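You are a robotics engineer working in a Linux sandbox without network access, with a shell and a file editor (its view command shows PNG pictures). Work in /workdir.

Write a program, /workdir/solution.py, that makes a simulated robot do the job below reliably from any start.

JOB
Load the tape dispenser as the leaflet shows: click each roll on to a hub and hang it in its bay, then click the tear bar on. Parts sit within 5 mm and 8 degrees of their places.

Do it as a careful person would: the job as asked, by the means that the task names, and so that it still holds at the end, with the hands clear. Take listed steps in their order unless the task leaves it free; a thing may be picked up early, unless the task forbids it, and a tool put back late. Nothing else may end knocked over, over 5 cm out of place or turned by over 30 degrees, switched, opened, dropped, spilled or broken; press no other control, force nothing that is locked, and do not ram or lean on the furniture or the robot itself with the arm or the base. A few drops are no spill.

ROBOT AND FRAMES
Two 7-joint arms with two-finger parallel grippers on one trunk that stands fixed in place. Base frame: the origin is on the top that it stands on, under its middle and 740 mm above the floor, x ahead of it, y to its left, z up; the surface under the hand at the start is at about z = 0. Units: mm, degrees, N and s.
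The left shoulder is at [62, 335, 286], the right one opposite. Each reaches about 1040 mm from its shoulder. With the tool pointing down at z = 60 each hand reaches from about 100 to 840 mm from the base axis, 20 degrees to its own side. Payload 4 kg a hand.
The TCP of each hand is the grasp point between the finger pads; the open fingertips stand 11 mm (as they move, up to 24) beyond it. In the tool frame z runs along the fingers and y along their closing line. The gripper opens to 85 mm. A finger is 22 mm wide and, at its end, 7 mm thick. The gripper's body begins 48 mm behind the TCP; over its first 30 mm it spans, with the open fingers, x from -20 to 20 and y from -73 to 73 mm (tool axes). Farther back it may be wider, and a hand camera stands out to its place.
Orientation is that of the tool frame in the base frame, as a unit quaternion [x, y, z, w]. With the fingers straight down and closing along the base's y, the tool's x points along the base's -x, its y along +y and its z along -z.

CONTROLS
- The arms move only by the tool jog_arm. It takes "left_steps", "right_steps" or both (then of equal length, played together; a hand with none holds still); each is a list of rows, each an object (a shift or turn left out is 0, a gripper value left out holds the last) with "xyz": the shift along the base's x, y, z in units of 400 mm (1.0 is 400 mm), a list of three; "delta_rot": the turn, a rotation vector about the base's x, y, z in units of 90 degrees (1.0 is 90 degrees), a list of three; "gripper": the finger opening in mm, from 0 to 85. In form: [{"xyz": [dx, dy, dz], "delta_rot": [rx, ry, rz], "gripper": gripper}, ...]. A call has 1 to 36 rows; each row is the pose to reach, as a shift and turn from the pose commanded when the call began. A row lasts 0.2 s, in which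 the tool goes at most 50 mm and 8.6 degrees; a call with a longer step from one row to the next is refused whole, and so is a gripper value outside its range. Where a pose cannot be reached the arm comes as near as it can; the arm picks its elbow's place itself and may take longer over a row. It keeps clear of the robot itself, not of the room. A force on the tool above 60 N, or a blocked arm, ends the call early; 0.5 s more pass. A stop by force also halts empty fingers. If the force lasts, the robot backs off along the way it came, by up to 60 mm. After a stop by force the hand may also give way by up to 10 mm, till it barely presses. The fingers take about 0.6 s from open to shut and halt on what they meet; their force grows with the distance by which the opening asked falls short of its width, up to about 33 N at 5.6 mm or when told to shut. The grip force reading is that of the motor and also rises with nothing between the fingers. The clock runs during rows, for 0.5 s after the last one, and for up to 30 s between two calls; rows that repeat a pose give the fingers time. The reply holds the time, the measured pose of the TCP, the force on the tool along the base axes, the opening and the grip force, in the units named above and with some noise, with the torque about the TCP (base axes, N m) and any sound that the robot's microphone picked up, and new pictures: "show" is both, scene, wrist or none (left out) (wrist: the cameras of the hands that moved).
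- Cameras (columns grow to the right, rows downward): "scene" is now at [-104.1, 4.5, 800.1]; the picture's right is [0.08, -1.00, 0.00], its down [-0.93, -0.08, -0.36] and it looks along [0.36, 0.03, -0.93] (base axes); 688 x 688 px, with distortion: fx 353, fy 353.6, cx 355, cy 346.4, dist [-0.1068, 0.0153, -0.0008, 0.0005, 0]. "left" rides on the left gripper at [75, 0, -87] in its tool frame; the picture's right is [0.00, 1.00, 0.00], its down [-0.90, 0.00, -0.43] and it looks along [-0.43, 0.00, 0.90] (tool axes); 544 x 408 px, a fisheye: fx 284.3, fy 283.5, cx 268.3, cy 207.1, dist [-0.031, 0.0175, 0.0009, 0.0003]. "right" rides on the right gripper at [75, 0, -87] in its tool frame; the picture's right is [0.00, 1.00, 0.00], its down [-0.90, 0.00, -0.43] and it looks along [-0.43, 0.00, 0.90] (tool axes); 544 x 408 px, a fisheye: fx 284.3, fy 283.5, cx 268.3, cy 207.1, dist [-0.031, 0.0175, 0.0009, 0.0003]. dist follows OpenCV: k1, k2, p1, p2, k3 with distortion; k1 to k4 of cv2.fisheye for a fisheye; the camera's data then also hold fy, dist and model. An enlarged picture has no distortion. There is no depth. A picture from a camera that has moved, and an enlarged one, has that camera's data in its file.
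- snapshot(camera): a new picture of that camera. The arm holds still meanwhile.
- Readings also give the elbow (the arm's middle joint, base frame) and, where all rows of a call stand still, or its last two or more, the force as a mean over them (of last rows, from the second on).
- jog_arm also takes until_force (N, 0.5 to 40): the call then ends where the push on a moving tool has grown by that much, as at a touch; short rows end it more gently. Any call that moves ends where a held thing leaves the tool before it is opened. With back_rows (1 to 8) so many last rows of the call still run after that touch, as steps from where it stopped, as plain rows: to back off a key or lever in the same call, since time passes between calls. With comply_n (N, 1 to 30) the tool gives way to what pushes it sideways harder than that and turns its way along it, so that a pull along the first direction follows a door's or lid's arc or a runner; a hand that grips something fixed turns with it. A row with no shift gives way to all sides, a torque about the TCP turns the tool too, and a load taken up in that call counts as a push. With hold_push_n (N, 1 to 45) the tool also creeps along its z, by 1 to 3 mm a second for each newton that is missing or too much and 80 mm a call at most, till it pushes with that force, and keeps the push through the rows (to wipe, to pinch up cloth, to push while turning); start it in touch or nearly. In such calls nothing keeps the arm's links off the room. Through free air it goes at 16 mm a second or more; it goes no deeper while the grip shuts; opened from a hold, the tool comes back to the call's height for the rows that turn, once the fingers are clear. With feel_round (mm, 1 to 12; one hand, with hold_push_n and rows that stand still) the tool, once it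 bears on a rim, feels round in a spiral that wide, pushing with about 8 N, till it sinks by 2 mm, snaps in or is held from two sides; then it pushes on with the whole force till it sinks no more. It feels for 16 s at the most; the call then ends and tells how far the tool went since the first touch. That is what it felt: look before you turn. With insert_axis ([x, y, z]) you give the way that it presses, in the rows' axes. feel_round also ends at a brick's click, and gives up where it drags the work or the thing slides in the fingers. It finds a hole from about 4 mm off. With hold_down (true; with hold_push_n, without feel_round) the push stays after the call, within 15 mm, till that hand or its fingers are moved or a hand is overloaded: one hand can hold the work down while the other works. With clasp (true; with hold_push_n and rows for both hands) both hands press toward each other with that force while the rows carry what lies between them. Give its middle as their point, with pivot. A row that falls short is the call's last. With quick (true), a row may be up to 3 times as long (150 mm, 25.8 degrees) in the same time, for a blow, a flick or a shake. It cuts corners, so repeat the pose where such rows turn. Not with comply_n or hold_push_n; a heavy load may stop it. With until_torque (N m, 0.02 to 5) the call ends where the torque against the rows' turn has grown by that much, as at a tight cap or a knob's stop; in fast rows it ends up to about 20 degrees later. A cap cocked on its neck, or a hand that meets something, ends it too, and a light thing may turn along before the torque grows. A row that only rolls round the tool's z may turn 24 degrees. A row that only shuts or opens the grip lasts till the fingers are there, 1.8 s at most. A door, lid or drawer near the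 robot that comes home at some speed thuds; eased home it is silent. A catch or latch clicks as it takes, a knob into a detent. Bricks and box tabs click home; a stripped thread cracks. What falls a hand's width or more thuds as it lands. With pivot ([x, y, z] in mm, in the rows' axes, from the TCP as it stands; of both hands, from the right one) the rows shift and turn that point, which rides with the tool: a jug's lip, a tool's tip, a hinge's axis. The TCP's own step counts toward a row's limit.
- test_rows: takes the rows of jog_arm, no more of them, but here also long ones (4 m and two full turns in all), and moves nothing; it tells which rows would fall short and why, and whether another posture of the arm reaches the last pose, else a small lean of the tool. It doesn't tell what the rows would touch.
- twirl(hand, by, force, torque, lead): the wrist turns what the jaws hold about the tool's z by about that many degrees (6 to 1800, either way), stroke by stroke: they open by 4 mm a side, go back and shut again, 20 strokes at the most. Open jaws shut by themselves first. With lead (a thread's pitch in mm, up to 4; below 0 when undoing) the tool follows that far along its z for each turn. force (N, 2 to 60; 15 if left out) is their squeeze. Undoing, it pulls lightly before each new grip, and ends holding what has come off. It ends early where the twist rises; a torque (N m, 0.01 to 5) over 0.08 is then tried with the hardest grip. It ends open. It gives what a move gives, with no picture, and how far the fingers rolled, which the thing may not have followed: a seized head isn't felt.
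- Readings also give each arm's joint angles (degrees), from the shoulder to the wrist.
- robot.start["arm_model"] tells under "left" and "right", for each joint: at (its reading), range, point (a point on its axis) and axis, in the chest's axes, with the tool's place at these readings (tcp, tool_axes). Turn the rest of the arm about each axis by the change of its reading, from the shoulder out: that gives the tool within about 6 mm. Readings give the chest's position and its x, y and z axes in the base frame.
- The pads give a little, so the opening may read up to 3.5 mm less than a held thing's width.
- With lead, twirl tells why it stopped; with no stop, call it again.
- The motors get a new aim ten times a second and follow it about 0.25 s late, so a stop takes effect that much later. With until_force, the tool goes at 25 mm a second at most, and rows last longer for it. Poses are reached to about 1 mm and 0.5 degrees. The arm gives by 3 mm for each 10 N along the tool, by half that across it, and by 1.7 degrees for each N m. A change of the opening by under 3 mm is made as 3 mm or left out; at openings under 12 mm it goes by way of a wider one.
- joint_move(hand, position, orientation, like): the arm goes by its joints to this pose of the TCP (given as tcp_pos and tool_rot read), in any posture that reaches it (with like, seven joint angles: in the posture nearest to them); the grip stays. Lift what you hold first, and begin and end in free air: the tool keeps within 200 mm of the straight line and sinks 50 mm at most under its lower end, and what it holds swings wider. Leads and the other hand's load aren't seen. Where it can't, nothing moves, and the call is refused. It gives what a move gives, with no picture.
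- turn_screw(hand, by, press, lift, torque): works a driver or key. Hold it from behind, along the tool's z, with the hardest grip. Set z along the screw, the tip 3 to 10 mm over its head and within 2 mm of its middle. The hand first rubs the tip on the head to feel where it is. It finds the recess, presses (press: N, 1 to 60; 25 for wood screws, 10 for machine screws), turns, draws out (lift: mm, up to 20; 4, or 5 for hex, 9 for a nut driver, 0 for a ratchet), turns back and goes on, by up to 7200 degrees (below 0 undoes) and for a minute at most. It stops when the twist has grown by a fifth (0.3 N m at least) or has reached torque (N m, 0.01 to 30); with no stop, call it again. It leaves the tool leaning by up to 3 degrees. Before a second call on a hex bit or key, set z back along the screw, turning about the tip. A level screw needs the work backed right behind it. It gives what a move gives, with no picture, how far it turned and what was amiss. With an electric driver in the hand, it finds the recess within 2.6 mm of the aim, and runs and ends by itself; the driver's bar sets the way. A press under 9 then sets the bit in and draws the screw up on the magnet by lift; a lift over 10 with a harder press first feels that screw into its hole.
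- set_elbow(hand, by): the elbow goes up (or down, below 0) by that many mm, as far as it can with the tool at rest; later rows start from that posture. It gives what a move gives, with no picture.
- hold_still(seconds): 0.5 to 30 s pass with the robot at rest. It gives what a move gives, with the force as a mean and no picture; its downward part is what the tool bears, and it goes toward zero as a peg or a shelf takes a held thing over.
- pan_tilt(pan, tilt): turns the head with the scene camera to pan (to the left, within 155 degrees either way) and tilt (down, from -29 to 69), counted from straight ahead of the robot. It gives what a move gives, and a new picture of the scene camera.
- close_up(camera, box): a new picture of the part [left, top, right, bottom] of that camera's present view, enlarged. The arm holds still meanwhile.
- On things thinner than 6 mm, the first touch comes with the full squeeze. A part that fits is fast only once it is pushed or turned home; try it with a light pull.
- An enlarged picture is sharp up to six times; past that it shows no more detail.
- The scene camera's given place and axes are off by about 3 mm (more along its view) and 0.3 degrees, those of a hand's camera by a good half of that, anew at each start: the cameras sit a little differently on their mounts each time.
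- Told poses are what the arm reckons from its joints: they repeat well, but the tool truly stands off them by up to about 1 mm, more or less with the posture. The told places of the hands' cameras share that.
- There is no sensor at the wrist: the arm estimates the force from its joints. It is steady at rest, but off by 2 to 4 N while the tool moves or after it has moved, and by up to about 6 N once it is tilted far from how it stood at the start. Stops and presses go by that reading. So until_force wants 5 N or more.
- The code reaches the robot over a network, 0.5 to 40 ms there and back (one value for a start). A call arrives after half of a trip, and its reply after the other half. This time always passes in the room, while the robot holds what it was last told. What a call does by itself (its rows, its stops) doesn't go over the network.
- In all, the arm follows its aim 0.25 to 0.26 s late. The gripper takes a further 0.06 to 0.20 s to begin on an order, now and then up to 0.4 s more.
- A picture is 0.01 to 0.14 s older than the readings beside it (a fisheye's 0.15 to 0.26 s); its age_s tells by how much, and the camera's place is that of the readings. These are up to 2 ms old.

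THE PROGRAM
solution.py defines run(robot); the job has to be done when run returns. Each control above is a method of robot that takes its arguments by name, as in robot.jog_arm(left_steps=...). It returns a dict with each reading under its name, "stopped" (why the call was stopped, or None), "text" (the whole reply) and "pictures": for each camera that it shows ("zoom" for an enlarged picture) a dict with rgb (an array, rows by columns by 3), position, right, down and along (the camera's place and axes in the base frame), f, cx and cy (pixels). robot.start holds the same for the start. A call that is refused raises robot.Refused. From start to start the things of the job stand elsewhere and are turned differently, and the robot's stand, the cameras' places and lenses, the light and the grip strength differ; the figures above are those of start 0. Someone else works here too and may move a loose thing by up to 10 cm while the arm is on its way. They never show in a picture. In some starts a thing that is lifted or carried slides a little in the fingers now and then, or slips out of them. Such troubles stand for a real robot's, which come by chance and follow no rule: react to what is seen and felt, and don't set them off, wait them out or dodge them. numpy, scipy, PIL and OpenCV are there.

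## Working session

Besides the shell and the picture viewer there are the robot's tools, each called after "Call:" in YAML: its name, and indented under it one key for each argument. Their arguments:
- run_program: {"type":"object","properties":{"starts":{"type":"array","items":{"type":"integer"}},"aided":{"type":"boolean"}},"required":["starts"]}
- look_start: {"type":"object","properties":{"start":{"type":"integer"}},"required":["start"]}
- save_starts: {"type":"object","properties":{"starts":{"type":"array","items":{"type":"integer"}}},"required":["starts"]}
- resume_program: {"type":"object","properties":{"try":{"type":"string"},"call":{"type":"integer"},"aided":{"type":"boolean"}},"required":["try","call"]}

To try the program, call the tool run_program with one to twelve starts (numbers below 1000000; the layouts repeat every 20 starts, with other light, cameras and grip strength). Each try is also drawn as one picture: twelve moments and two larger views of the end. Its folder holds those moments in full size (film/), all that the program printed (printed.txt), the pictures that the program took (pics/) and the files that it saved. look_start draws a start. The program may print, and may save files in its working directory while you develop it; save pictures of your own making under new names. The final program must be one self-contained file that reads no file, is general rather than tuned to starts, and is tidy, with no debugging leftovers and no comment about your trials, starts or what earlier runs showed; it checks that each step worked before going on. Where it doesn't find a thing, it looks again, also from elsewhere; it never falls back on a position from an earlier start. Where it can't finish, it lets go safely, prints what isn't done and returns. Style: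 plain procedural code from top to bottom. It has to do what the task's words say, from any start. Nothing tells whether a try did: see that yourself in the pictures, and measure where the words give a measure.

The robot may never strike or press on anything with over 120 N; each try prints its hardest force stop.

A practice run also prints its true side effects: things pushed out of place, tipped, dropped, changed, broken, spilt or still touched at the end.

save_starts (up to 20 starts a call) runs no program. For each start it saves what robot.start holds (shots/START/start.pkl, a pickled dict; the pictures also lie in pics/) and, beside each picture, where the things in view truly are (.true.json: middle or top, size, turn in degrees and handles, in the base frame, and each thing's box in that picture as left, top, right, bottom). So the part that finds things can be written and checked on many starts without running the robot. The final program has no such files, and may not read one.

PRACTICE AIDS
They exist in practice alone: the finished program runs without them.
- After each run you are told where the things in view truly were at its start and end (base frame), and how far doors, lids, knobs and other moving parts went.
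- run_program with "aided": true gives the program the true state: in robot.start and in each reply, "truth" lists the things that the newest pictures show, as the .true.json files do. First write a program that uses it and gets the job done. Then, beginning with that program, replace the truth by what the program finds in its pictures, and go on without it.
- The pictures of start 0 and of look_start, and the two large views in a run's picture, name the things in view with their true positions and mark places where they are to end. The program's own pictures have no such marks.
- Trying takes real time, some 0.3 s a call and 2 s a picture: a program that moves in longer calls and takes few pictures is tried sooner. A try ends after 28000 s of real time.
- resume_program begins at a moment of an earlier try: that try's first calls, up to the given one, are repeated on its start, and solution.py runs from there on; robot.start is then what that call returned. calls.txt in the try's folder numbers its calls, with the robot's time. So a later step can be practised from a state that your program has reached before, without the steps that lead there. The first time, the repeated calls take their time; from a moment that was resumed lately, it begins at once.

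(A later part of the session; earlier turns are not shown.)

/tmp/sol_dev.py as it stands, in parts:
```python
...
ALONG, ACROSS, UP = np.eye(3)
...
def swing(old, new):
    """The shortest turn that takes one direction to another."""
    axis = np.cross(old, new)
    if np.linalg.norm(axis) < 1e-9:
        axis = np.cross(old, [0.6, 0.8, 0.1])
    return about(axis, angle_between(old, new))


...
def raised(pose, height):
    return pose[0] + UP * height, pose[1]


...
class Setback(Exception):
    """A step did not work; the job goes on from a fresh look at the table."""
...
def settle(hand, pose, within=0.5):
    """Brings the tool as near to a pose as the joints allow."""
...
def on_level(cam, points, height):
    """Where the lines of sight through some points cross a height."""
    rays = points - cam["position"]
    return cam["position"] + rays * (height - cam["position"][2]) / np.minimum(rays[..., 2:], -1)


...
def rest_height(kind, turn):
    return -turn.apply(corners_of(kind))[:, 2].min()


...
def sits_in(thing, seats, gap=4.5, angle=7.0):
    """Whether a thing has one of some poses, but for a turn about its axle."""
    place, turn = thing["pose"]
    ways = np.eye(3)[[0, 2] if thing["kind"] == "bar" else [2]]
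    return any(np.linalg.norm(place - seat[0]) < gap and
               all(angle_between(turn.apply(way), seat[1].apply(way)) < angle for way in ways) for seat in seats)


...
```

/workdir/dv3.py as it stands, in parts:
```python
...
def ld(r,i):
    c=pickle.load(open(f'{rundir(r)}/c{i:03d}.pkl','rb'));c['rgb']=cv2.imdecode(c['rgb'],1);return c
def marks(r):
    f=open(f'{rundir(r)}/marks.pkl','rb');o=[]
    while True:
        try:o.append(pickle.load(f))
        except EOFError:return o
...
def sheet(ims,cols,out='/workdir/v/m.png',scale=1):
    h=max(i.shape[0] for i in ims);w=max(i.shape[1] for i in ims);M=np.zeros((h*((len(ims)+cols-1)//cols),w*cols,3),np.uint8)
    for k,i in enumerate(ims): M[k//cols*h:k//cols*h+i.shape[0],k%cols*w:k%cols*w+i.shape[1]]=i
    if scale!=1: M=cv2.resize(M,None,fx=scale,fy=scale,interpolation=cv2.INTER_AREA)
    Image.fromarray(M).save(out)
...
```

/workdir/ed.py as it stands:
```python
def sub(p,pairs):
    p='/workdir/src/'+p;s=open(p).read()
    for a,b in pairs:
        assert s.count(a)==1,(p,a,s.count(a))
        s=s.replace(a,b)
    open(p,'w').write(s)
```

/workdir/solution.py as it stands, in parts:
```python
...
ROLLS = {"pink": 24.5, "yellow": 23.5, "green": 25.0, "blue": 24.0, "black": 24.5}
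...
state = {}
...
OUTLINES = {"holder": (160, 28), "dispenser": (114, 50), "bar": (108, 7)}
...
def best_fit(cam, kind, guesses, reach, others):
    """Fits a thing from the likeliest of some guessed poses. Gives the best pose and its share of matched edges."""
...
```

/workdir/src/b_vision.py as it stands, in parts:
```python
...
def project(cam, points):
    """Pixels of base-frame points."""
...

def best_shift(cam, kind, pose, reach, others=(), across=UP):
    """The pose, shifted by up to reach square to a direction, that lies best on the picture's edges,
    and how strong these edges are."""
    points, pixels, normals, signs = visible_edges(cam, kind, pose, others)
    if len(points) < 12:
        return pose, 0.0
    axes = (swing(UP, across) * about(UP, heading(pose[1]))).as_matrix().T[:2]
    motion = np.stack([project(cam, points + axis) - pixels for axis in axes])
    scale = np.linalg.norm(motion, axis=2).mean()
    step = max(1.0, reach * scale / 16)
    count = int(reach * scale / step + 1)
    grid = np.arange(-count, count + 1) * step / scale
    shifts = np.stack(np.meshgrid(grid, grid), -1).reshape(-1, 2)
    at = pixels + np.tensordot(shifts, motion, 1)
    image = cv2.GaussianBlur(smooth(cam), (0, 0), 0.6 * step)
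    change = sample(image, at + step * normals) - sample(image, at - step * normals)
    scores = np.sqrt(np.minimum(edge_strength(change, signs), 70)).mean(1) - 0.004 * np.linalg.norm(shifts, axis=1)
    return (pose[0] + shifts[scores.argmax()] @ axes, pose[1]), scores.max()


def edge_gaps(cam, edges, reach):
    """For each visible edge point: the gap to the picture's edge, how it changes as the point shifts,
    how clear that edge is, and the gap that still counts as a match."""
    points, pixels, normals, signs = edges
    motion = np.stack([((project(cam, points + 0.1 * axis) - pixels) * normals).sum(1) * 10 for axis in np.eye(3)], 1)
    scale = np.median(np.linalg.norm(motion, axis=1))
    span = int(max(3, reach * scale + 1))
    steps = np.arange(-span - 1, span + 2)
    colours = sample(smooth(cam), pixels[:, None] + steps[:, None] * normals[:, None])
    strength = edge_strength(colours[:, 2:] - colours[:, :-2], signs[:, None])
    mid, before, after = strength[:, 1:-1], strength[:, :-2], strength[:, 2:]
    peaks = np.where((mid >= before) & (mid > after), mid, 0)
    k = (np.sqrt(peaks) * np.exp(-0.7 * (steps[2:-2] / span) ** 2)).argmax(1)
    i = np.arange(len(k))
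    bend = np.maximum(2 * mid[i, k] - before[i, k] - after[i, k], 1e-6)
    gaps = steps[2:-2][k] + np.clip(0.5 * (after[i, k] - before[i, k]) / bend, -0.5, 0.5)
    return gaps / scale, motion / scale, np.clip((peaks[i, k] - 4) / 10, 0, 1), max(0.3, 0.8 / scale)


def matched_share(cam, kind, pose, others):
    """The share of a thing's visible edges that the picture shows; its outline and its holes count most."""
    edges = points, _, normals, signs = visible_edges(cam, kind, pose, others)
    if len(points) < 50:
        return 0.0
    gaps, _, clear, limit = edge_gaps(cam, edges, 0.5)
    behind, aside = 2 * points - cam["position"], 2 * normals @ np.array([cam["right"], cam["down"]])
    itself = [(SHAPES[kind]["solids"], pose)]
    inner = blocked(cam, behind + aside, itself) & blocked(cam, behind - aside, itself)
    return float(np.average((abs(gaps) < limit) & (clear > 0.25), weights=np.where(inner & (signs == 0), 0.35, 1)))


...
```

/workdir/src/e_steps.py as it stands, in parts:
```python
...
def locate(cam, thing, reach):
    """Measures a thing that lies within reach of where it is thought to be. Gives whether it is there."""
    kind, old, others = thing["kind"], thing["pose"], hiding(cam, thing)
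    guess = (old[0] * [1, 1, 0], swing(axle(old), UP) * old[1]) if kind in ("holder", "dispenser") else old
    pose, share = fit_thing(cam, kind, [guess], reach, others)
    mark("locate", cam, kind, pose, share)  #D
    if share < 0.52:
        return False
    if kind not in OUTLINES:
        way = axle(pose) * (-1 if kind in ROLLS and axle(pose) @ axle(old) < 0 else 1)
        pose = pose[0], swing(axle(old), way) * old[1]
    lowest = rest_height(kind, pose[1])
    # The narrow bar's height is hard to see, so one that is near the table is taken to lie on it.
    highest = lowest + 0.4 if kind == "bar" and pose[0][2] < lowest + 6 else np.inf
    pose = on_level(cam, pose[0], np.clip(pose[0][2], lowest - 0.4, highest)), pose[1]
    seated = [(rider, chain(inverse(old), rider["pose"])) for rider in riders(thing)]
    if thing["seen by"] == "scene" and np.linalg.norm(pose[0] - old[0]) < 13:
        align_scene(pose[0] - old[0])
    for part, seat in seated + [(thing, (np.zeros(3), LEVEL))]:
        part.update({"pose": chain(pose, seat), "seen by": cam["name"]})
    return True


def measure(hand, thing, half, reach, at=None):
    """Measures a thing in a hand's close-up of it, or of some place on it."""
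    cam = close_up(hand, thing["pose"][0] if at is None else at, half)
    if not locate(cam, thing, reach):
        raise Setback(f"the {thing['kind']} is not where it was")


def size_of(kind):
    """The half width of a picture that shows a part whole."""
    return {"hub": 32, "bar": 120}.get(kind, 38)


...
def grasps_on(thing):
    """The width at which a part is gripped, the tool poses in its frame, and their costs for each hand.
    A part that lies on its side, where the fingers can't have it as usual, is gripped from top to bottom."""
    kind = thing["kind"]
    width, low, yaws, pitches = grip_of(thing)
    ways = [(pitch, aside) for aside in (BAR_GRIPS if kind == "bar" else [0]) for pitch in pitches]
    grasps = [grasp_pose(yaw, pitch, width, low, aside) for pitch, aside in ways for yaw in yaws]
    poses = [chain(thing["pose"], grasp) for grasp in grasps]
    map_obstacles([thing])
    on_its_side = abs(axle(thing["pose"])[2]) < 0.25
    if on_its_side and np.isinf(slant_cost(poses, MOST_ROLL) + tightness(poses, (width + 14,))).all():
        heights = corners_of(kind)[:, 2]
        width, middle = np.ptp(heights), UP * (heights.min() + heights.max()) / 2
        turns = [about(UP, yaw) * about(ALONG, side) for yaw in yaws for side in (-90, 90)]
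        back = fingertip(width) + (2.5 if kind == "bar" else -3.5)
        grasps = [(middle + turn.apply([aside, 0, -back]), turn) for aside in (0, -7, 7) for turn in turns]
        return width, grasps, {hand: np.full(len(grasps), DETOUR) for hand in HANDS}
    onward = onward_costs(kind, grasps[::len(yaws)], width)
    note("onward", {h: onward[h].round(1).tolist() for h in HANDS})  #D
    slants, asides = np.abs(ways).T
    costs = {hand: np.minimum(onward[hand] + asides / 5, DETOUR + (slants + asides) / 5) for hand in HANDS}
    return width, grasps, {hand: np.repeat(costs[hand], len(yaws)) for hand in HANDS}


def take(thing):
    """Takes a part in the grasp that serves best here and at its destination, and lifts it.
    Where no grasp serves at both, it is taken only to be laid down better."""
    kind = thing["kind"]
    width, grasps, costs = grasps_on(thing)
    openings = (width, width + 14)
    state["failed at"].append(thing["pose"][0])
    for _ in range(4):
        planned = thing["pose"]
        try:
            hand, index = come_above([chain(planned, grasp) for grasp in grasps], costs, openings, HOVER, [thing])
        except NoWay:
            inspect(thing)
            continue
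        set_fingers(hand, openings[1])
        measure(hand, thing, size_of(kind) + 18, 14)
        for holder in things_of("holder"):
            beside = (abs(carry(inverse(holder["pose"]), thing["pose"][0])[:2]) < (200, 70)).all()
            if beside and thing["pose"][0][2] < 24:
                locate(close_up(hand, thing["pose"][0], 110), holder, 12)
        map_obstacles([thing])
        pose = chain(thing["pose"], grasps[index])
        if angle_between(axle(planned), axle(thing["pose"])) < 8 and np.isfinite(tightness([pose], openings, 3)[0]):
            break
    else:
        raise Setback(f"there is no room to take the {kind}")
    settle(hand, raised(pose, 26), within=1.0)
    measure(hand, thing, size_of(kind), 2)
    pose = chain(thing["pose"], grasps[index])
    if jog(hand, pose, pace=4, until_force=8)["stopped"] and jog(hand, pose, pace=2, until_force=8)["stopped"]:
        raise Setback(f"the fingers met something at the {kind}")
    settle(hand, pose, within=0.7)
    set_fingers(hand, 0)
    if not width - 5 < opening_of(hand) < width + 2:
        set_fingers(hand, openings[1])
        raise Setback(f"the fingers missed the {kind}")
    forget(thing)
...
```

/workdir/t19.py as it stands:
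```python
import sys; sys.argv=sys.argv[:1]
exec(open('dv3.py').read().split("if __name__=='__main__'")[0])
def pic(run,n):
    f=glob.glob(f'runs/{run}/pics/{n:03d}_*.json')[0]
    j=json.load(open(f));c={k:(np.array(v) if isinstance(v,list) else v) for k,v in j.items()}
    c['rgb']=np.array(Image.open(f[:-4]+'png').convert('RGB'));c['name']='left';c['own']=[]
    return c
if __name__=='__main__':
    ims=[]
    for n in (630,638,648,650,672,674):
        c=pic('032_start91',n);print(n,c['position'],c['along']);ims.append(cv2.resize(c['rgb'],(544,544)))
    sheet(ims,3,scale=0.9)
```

```bash
cd /workdir; python3 - <<'EOF'
from ed import sub
sub('b_vision.py',[('if len(points) < 50:','if len(points) < 40:')])
sub('e_steps.py',[('''    settle(hand, raised(pose, 26), within=1.0)
    measure(hand, thing, size_of(kind), 2)
''','''    planned = thing["pose"]
    settle(hand, raised(pose, 26), within=1.0)
    measure(hand, thing, size_of(kind), 2)
    if not sits_in(thing, [planned], 10, 12):
        raise Setback(f"the {kind} looks different from close by")
''')])
EOF
grep -h -E "locate bar.*tilt 90|held bar|SETBACK.*bar|confirm bar" runs/021_start4/log.txt | cut -c1-120 | tail -20; python3 mkres.py 11 5 -88
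```

```text
SEE 6 confirm bar [ 297.3 -269.9    9. ] tilt 90.0 toward 81 yaw 171.2 share 0.95
SEE 13 locate bar [ 295.4 -264.2    7.2] tilt 90.0 toward 81 yaw 171.1 share 0.95
SEE 14 locate bar [ 295.6 -264.2    7.2] tilt 90.0 toward 81 yaw 171.2 share 0.96
SEE 15 held bar [ 294.7 -264.2   66.2] tilt 90.1 toward 81 yaw 171.1 share 0.86
STEP bar held bar
SETBACK 887.5 the bar had to be laid down
SEE 19 confirm bar [279.8 249.2   5.5] tilt 0.4 toward 150 yaw 149.7 share 0.88
SEE 28 held bar [279.1 248.2  64.6] tilt 0.4 toward -14 yaw 149.7 share 0.73
STEP bar held bar
SEE 30 held bar [276.7  15.6  64. ] tilt 0.2 toward 61 yaw 84.4 share 0.83
SEE 38 confirm bar [276.   15.9  41. ] tilt 0.3 toward -134 yaw -95.5 share 0.95
```

Call:
resume_program:
  try: "032_start91"
  call: 585

```text
start 91: the program ran to its end; ended at 1004 s after 103 calls; force stops 0; side effects: none; picture: runs/035_start91/film.png
truly, at the start (base frame, mm): tape dispenser middle [385.0, 197.0, 27.0], turned -88.0 degrees; tape hub middle [220.0, 483.0, 19.0], turned 11.0 degrees; tape hub middle [168.0, 422.0, 18.0], turned -6.0 degrees; tape hub middle [110.0, 152.0, 19.0], turned 137.0 degrees; tape hub middle [125.0, 27.0, 19.0], turned -90.0 degrees; tape hub middle [211.0, 48.0, 19.0], turned -150.0 degrees; pink starry tape roll middle [285.0, 151.0, 10.0], turned -169.0 degrees; yellow starry tape roll middle [315.0, 460.0, 10.0], turned -121.0 degrees; green starry tape roll middle [78.0, 440.0, 10.0], turned -156.0 degrees; blue starry tape roll middle [245.0, -39.0, 10.0], turned -134.0 degrees; black starry tape roll middle [402.0, 471.0, 10.0], turned 107.0 degrees; copper tear bar middle [319.0, 32.0, 6.0], turned 7.0 degrees; letter r block middle [367.0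, -102.0, 12.0], turned -90.0 degrees; letter e block middle [429.0, -102.0, 12.0], turned -92.0 degrees; red line lock middle [305.0, -102.0, 10.0], turned -90.0 degrees; tape leaflet middle [565.0, 193.0, 133.0], turned -87.0 degrees
truly, at the end (base frame, mm): tape dispenser middle [385.0, 197.0, 27.0], turned -88.0 degrees; tape hub middle [399.0, 240.0, 45.0], turned 2.0 degrees; tape hub middle [397.0, 282.0, 45.0], turned 2.0 degrees; tape hub middle [401.0, 155.0, 45.0], turned -178.0 degrees; tape hub middle [402.0, 113.0, 45.0], turned 2.0 degrees; tape hub middle [399.0, 197.0, 45.0], turned 2.0 degrees; pink starry tape roll middle [397.0, 280.0, 45.0], turned 2.0 degrees; yellow starry tape roll middle [399.0, 239.0, 45.0], turned 2.0 degrees; green starry tape roll middle [399.0, 196.0, 45.0], turned -178.0 degrees; blue starry tape roll middle [401.0, 154.0, 45.0], turned 2.0 degrees; black starry tape roll middle [402.0, 112.0, 45.0], turned 2.0 degrees; copper tear bar middle [345.0, 196.0, 40.0], turned -88.0 degrees; type leaflet middle [574.0, -320.0, 133.0], turned -90.0 degrees; iron type frame middle [325.0, -320.0, 9.0], turned -90.0 degrees; red tape gun middle [259.0, 801.0, 29.0], turned 10.0 degrees; figure one block middle [429.0, -165.0, 12.0], turned -100.0 degrees
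Looking again, as the bar had to be laid down.
The dispenser is loaded.
```

```bash
cd /workdir; cp final_v3.py solution.py; cut -c1-200 runs/035_start91/log.txt | sed -n '28,75p'; grep -n "yellow\b" runs/032_start91/printed.txt; grep -n hold_still runs/032_start91/calls.txt | head; grep -n hold_still runs/032_start96/calls.txt | head;  cat runs/032_start96/printed.txt
```

```text
STEP bar held None
ranked 36 [(88.9, 'right', 10), (89.0, 'right', 10), (89.2, 'left', 10)] [ 27.  44. -47. 102.  39.  52.  99.]
    904.3 joint r [304.3, 41.8, 95.1] [10.2, 0.2, -0.2] F [1.1, -0.5, -0.4] g 85.3 j [27, 43, -47, 102, 39, 52, 99] like [27, 44, -47, 102, 39, 52, 99]   
    906.3 jog_a r [304.3, 41.8, 95.1] [10.2, 0.2, -0.2] F [1.2, -0.7, -0.5] g 24.8   
SEE 13 locate bar [313.7  42.7   9.6] tilt 90.0 toward -80 yaw 10.3 share 0.97
    907.7 jog_a r [308.0, 41.6, 60.9] [10.2, 1.0, 0.2] F [-0.2, 0.1, 0.4] g 24.8   
SEE 14 locate bar [313.9  42.9   8.9] tilt 90.0 toward -80 yaw 10.3 share 0.97
    909.7 jog_a r [307.8, 42.1, 35.5] [10.7, 0.4, 0.2] F [0.6, -0.8, -0.1] g 24.8 {'until_force': 8}  
    910.8 jog_a r [307.5, 42.0, 35.5] [10.2, 0.4, -0.2] F [-0.5, -0.9, 0.0] g 24.8   
    911.9 jog_a r [307.5, 42.0, 35.5] [10.2, 0.4, -0.2] F [-0.1, -0.6, 0.4] g 10.8   
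    913.2 jog_a r [307.1, 41.3, 47.7] [10.2, 0.4, -0.2] F [1.4, -0.5, -0.7] g 10.8   
    914.5 jog_a r [306.9, 40.8, 95.8] [10.2, 0.4, -0.2] F [1.4, -0.8, -0.6] g 10.8   
SEE 15 held bar [311.4  41.3  67.4] tilt 89.9 toward -79 yaw 10.5 share 0.96
   in hand [-7.   -0.16 27.14] -> [-4.75 -0.18 28.41] [ 0.04 -3.7  -0.24]
STEP bar held bar
ranked 50 [(82.3, 'right', 163), (82.5, 'right', 163), (82.7, 'right', 117)] [ 29.  61. -39.  88.  -9.  67.  36.]
    916.5 joint r [251.3, 36.5, 155.8] [-24.7, 13.5, -10.5] F [1.4, -0.8, -2.0] g 10.8 j [25, 42, -48, 93, 18, 68, 80] like [25, 42, -49, 93, 18, 68, 80]   
    918.5 joint r [197.4, 49.8, 156.0] [-60.8, 14.5, -30.8] F [1.8, -2.0, -1.3] g 10.8 j [26, 47, -45, 90, 3, 71, 56] like [27, 48, -45, 90, 3, 72, 55]   
    920.2 joint r [153.8, 81.1, 91.0] [-90.0, 0.3, -49.9] F [1.5, -2.4, -1.8] g 10.8 j [29, 61, -39, 89, -9, 67, 36] like [29, 61, -39, 88, -9, 67, 36]   
    921.5 jog_a r [153.8, 80.4, 41.5] [-89.9, -0.3, -50.0] F [1.3, -1.7, -1.0] g 10.8   
    925.2 jog_a r [154.4, 80.2, 26.8] [-89.9, 0.1, -50.3] F [1.1, -2.7, -0.4] g 10.8 {'until_force': 6} stopped in row 16 (right hand): the force on the tool changed by as much as was asked; the comma
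   bears at [ 0.53 -0.55 -4.33]
    926.1 jog_a r [154.5, 80.4, 27.0] [-89.8, -0.2, -50.1] F [1.0, -2.8, 0.2] g 17.2   
    928.2 jog_a r [154.2, 80.9, 76.8] [-89.8, -0.2, -50.1] F [1.4, -2.1, -0.2] g 17.2   
SETBACK 928.2 the bar had to be laid down
    929.5 jog_a r [154.0, 80.4, 115.0] [-89.9, -0.2, -49.9] F [0.7, -1.3, -2.1] g 17.2   
    933.4 joint r [404.3, -389.1, 367.9] [-130.2, 0.0, 0.0] F [0.5, 0.6, 0.4] g 17.2 j [-11, 5, -2, 90, 0, 85, 60] like [-10, 5, 0, 90, 0, 85, 60]   
    934.4 hold_ l [262.0, 615.5, 367.8] [174.8, -0.0, -0.1] F [0.9, -0.3, 0.9] g 85.3   
    934.4 hold_ r [404.4, -389.1, 367.8] [-130.2, 0.0, -0.1] F [0.8, 0.3, 0.4] g 17.2   
SEE 17 confirm dispenser [385.  197.4   2.8] tilt 0.1 toward -145 yaw -88.0 share 0.73
SEE 18 confirm holder [215.5 270.9   2.4] tilt 0.2 toward -95 yaw 90.4 share 1.0
SEE 19 confirm bar [135.5  74.4   8. ] tilt 0.4 toward -89 yaw 90.8 share 0.95
SEE 20 confirm pink loaded [396.7 281.1  47.5] tilt 90.1 toward -88 yaw 27.5 share 0.89
SEE 21 confirm yellow loaded [398.6 239.3  47.7] tilt 90.2 toward -88 yaw 64.8 share 0.81
SEE 22 confirm green loaded [399.9 197.1  46.5] tilt 90.3 toward -88 yaw 72.8 share 0.84
SEE 23 confirm blue loaded [402.  154.6  46.5] tilt 90.0 toward -88 yaw 17.2 share 0.89
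SEE 24 confirm black loaded [403.5 112.8  46.5] tilt 90.2 toward -88 yaw 63.5 share 0.83
SURVEY [ 2.85 -0.13  0.  ] 
   dispenser [386.5 197.9   0.2] tilt 0.1 toward -145 yaw -88.0 
   holder [216.2 271.5   0.4] tilt 0.2 toward -95 yaw 90.4 
   bar [136.   74.5   6.2] tilt 0.4 toward -89 yaw 90.8 
   pink loaded [398.2 281.3  45.2] tilt 90.1 toward -88 yaw 35.2 
   yellow loaded [399.6 239.3  45.1] tilt 90.1 toward -88 yaw 35.2 
   green loaded [401.1 197.3  45.1] tilt 90.1 toward -88 yaw 35.2 
   blue loaded [402.5 155.4  45. ] tilt 90.1 toward -88 yaw 35.2 
   black loaded [403.9 113.4  45. ] tilt 90.1 toward -88 yaw 35.2
STEP bar held None
onward {'left': [4.9, 5.2, 7.5, 7.0, 9.2, 9.1, 10.7, 4.3, 5.3, 7.6, 7.1, 9.1, 9.2, 10.7, 5.6, 5.3, 7.5, 6.9, 9.2, 9.1, 10.7, 4.1, 5.4, 6.9, 7.1, 9.1, 9.2, 10.7, 6.1, 5.6, 7.5, 6.8, 9.2, 9.0, 10.8], 'r
1:Looking again, as the yellow is not where it was.
2:Looking again, as the yellow loaded slipped out of the fingers.
3:3 16.5 s hold_still
159:159 274.9 s hold_still
232:232 371.7 s hold_still
312:312 500.9 s hold_still
585:585 884.0 s hold_still
608:608 915.6 s hold_still
632:632 947.9 s hold_still
657:657 981.1 s hold_still
675:675 1003.7 s hold_still
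683:683 1008.7 s hold_still
5:5 16.5 s hold_still
29:29 48.1 s hold_still
241:241 345.0 s hold_still
359:359 526.1 s hold_still
612:612 876.9 s hold_still
Looking again, as the hub is not where it was.
Looking again, as the hub is not where it was.
Looking again, as the hub is not where it was.
The dispenser is loaded.
```

```bash
cd /workdir; python3 - <<'EOF'
from ed import sub
sub('e_steps.py',[('''    lowest = rest_height(kind, pose[1])
    # The narrow bar's height is hard to see, so one that is near the table is taken to lie on it.
    highest = lowest + 0.4 if kind == "bar" and pose[0][2] < lowest + 6 else np.inf
    pose = on_level(cam, pose[0], np.clip(pose[0][2], lowest - 0.4, highest)), pose[1]
''','''    height, length = pose[0][2], pose[1].apply(ALONG)
    if kind == "bar" and height < 13 and abs(length[2]) < 0.035:  # its height is hard to see; it lies on the table
        height, pose = 0, (pose[0], swing(length, length * [1, 1, 0]) * pose[1])
    pose = on_level(cam, pose[0], max(height, rest_height(kind, pose[1]) - 0.4)), pose[1]
'''),('(2.5 if kind == "bar" else -3.5)','(2.3 if kind == "bar" else -3.5)')])
EOF
for r in 22,30 233,242 351,360; do sed -n ${r}p runs/032_start96/calls.txt | tr '\n' ';'; echo; done; ls runs/032_start96/pics | grep png | tr '\n' ' ' | sed 's/_zoom.png//g'; echo;  ls runs/032_start91/pics | grep png | tr '\n' ' ' | sed 's/_zoom.png//g' | cut -c1-500
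```

```text
22 31.6 s snapshot;23 37.0 s joint_move;24 37.0 s test_rows;25 38.2 s jog_arm;26 38.2 s close_up;27 44.0 s jog_arm;28 47.1 s joint_move;29 48.1 s hold_still;30 48.1 s snapshot;
233 329.9 s joint_move;234 331.8 s joint_move;235 331.8 s test_rows;236 333.0 s jog_arm;237 333.0 s close_up;238 339.1 s jog_arm;239 341.6 s joint_move;240 344.0 s joint_move;241 345.0 s hold_still;242 345.0 s snapshot;
351 503.6 s joint_move;352 506.8 s joint_move;353 506.9 s test_rows;354 507.8 s jog_arm;355 507.8 s close_up;356 513.8 s jog_arm;357 519.4 s joint_move;358 525.1 s joint_move;359 526.1 s hold_still;360 526.1 s snapshot;
000_left.png 000_right.png 000_scene.png 008 009 010_scene.png 011 012 014 015 016 017 018 019 020 022 023 024 025 026_left.png 031 036_scene.png 037 038 040 041 042 043 044 045 047 048 049 050 051 052_left.png 059 061 068 073 075 081 088 090 098 104 107 113 117 128 134 136 143 150 152 158 169 171 177 182 184 189 197 199 206 210 212 220 224 234 241 243 250 257 259 265 271 277_scene.png 278 279 280 281 282 283 284 285 286 287 288 289_left.png 295 297 304 311 313 318 325 327 333 339 341 347 351 359 367 369 375 381 383 390 396 402_scene.png 403 404 405 406 407 408 409 410 411 412 413_left.png 419 421 427 433 435 441 447 449 455 461 463 469 473 482 488 490 497 503 505 511 519 521 527 533 535 542 549 551 557 563 565 570 574 584 591 593 600 606 608 614 623 625 631 638 640 648 654 661 665_scene.png 666 667 668 669 670 671 672 673 674 675_left.png 
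000_left.png 000_right.png 000_scene.png 006 007 008_scene.png 009 010 012 013 014 015 016 017 018 020 021 022 023 025 026 028 029_left.png 031 032 033 038 039 043 052 058 060 068 076 077 079 086 090 093 100 104 112 119 121 129 136 138 145 154 156 163 168 170 178 182 185 189_scene.png 190 191 192 193 194 195 196 197 198 199 200 201_left.png 203 208 210 219 225 227 235 239 248 254 256 267_scene.png 268 269 270 271 272 273 274 275 276 277 278_left.png 279 284 286 292 297 299 304 310 313 319 323 32
```

```bash
cd /workdir; cat > t21.py <<'EOF'
exec(open('t19.py').read().split("if __name__=='__main__':\n    ims")[0])
ims=[]
for r,n in [('032_start96',x) for x in (31,271,396)]+[('032_start91',x) for x in (178,182,185)]:
    c=pic(r,n);print(n,c['position'],c['along']);ims.append(cv2.resize(c['rgb'],(544,544)))
sheet(ims,3,scale=0.7)
EOF
python3 t21.py; sed -n 146,160p runs/032_start91/calls.txt | tr '\n' ';'
```

```text
31 [ 93.6  81.9 181.9] [ 0.44  0.   -0.9 ]
271 [134.4 224.5 194.1] [ 0.11 -0.32 -0.94]
396 [163.9 124.5 159.8] [-0.15  0.67 -0.73]
178 [265.   47.3 160.3] [-0.32  0.56 -0.76]
182 [413.4 460.3 151.5] [-0.65  0.   -0.76]
185 [414.6 459.6 118.7] [-0.65  0.   -0.76]
146 252.2 s jog_arm;147 255.3 s jog_arm;148 256.4 s jog_arm;149 258.5 s jog_arm;150 258.5 s close_up;151 263.0 s joint_move;152 263.0 s test_rows;153 263.9 s jog_arm;154 263.9 s close_up;155 265.5 s jog_arm;156 265.5 s close_up;157 270.4 s jog_arm;158 273.9 s joint_move;159 274.9 s hold_still;160 274.9 s snapshot;
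```

View /workdir/v/m.png

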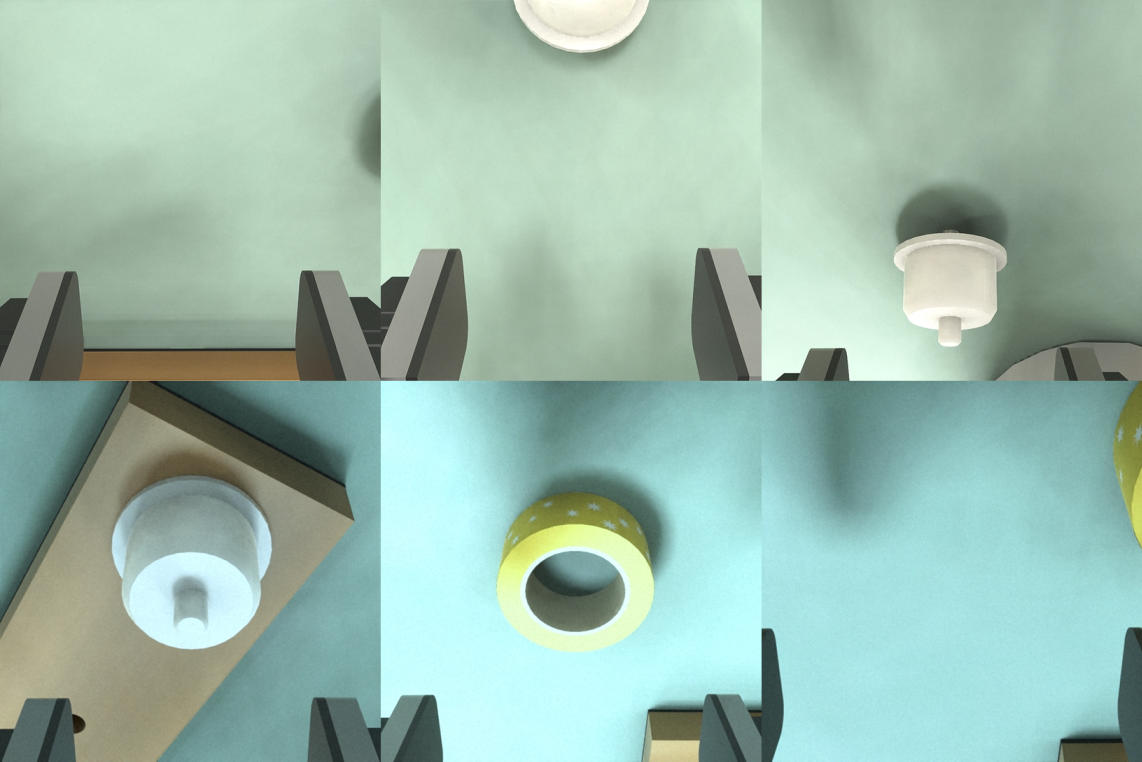

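```bash
cd /workdir; cat > t22.py <<'EOF'
import sys; sys.argv=sys.argv[:1]
exec(open('dv3.py').read().split("if __name__=='__main__'")[0])
import re,collections
new_shift=best_shift
src=open('src_v4/b_vision.py').read()
exec(src[src.index('def best_shift'):src.index('def edge_gaps')]);old_shift=best_shift
rng=np.random.default_rng(0);res=collections.defaultdict(lambda:[0,0,0])
for r in ('025_start40','025_start44','025_start49','025_start53','025_start58','017_start35'):
    ms=[m for m in marks(r) if m[1] in('locate','confirm') and m[4]>0.6]
    for m in ms:
        if m[2] not in OUTLINES and rng.random()>0.4: continue
        c=ld(r,m[0]);kind,pose=m[2],m[3];state['placed']=set()
        g=(pose[0]+np.r_[rng.uniform(-8,8,2),0],pose[1]);row=res[kind.split()[-1] if kind not in ROLLS else 'roll'];row[0]+=1
        for k,f in ((1,old_shift),(2,new_shift)):
            best_shift=f
            p,s=best_fit(c,kind,[g],14,[])
            row[k]+=int(np.linalg.norm(project(c,p[0])-project(c,pose[0]))*np.linalg.norm(pose[0]-c['position'])/c['f']<1.0)
print(dict(res))
EOF
time python3 t22.py; python3 build.py final solution.py; cp solution.py final_v4.py; grep -nE "note\(|mark\(|keep\(|trace\(|#D" solution.py; awk 'length>120' solution.py; python3 -m pyflakes solution.py 2>&1 | head; wc -l solution.py; md5sum solution.py
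```

```text
{'dispenser': [52, 50, 49], 'holder': [50, 50, 50], 'bar': [45, 45, 45], 'hub': [57, 57, 57], 'roll': [61, 61, 61], 'loaded': [62, 62, 62]}
python3.13: No module named pyflakes
1528 solution.py
6d493330e801968b95a1169a1c36a301  solution.py
real	0m49.702s
user	1m26.222s
sys	0m1.704s
```

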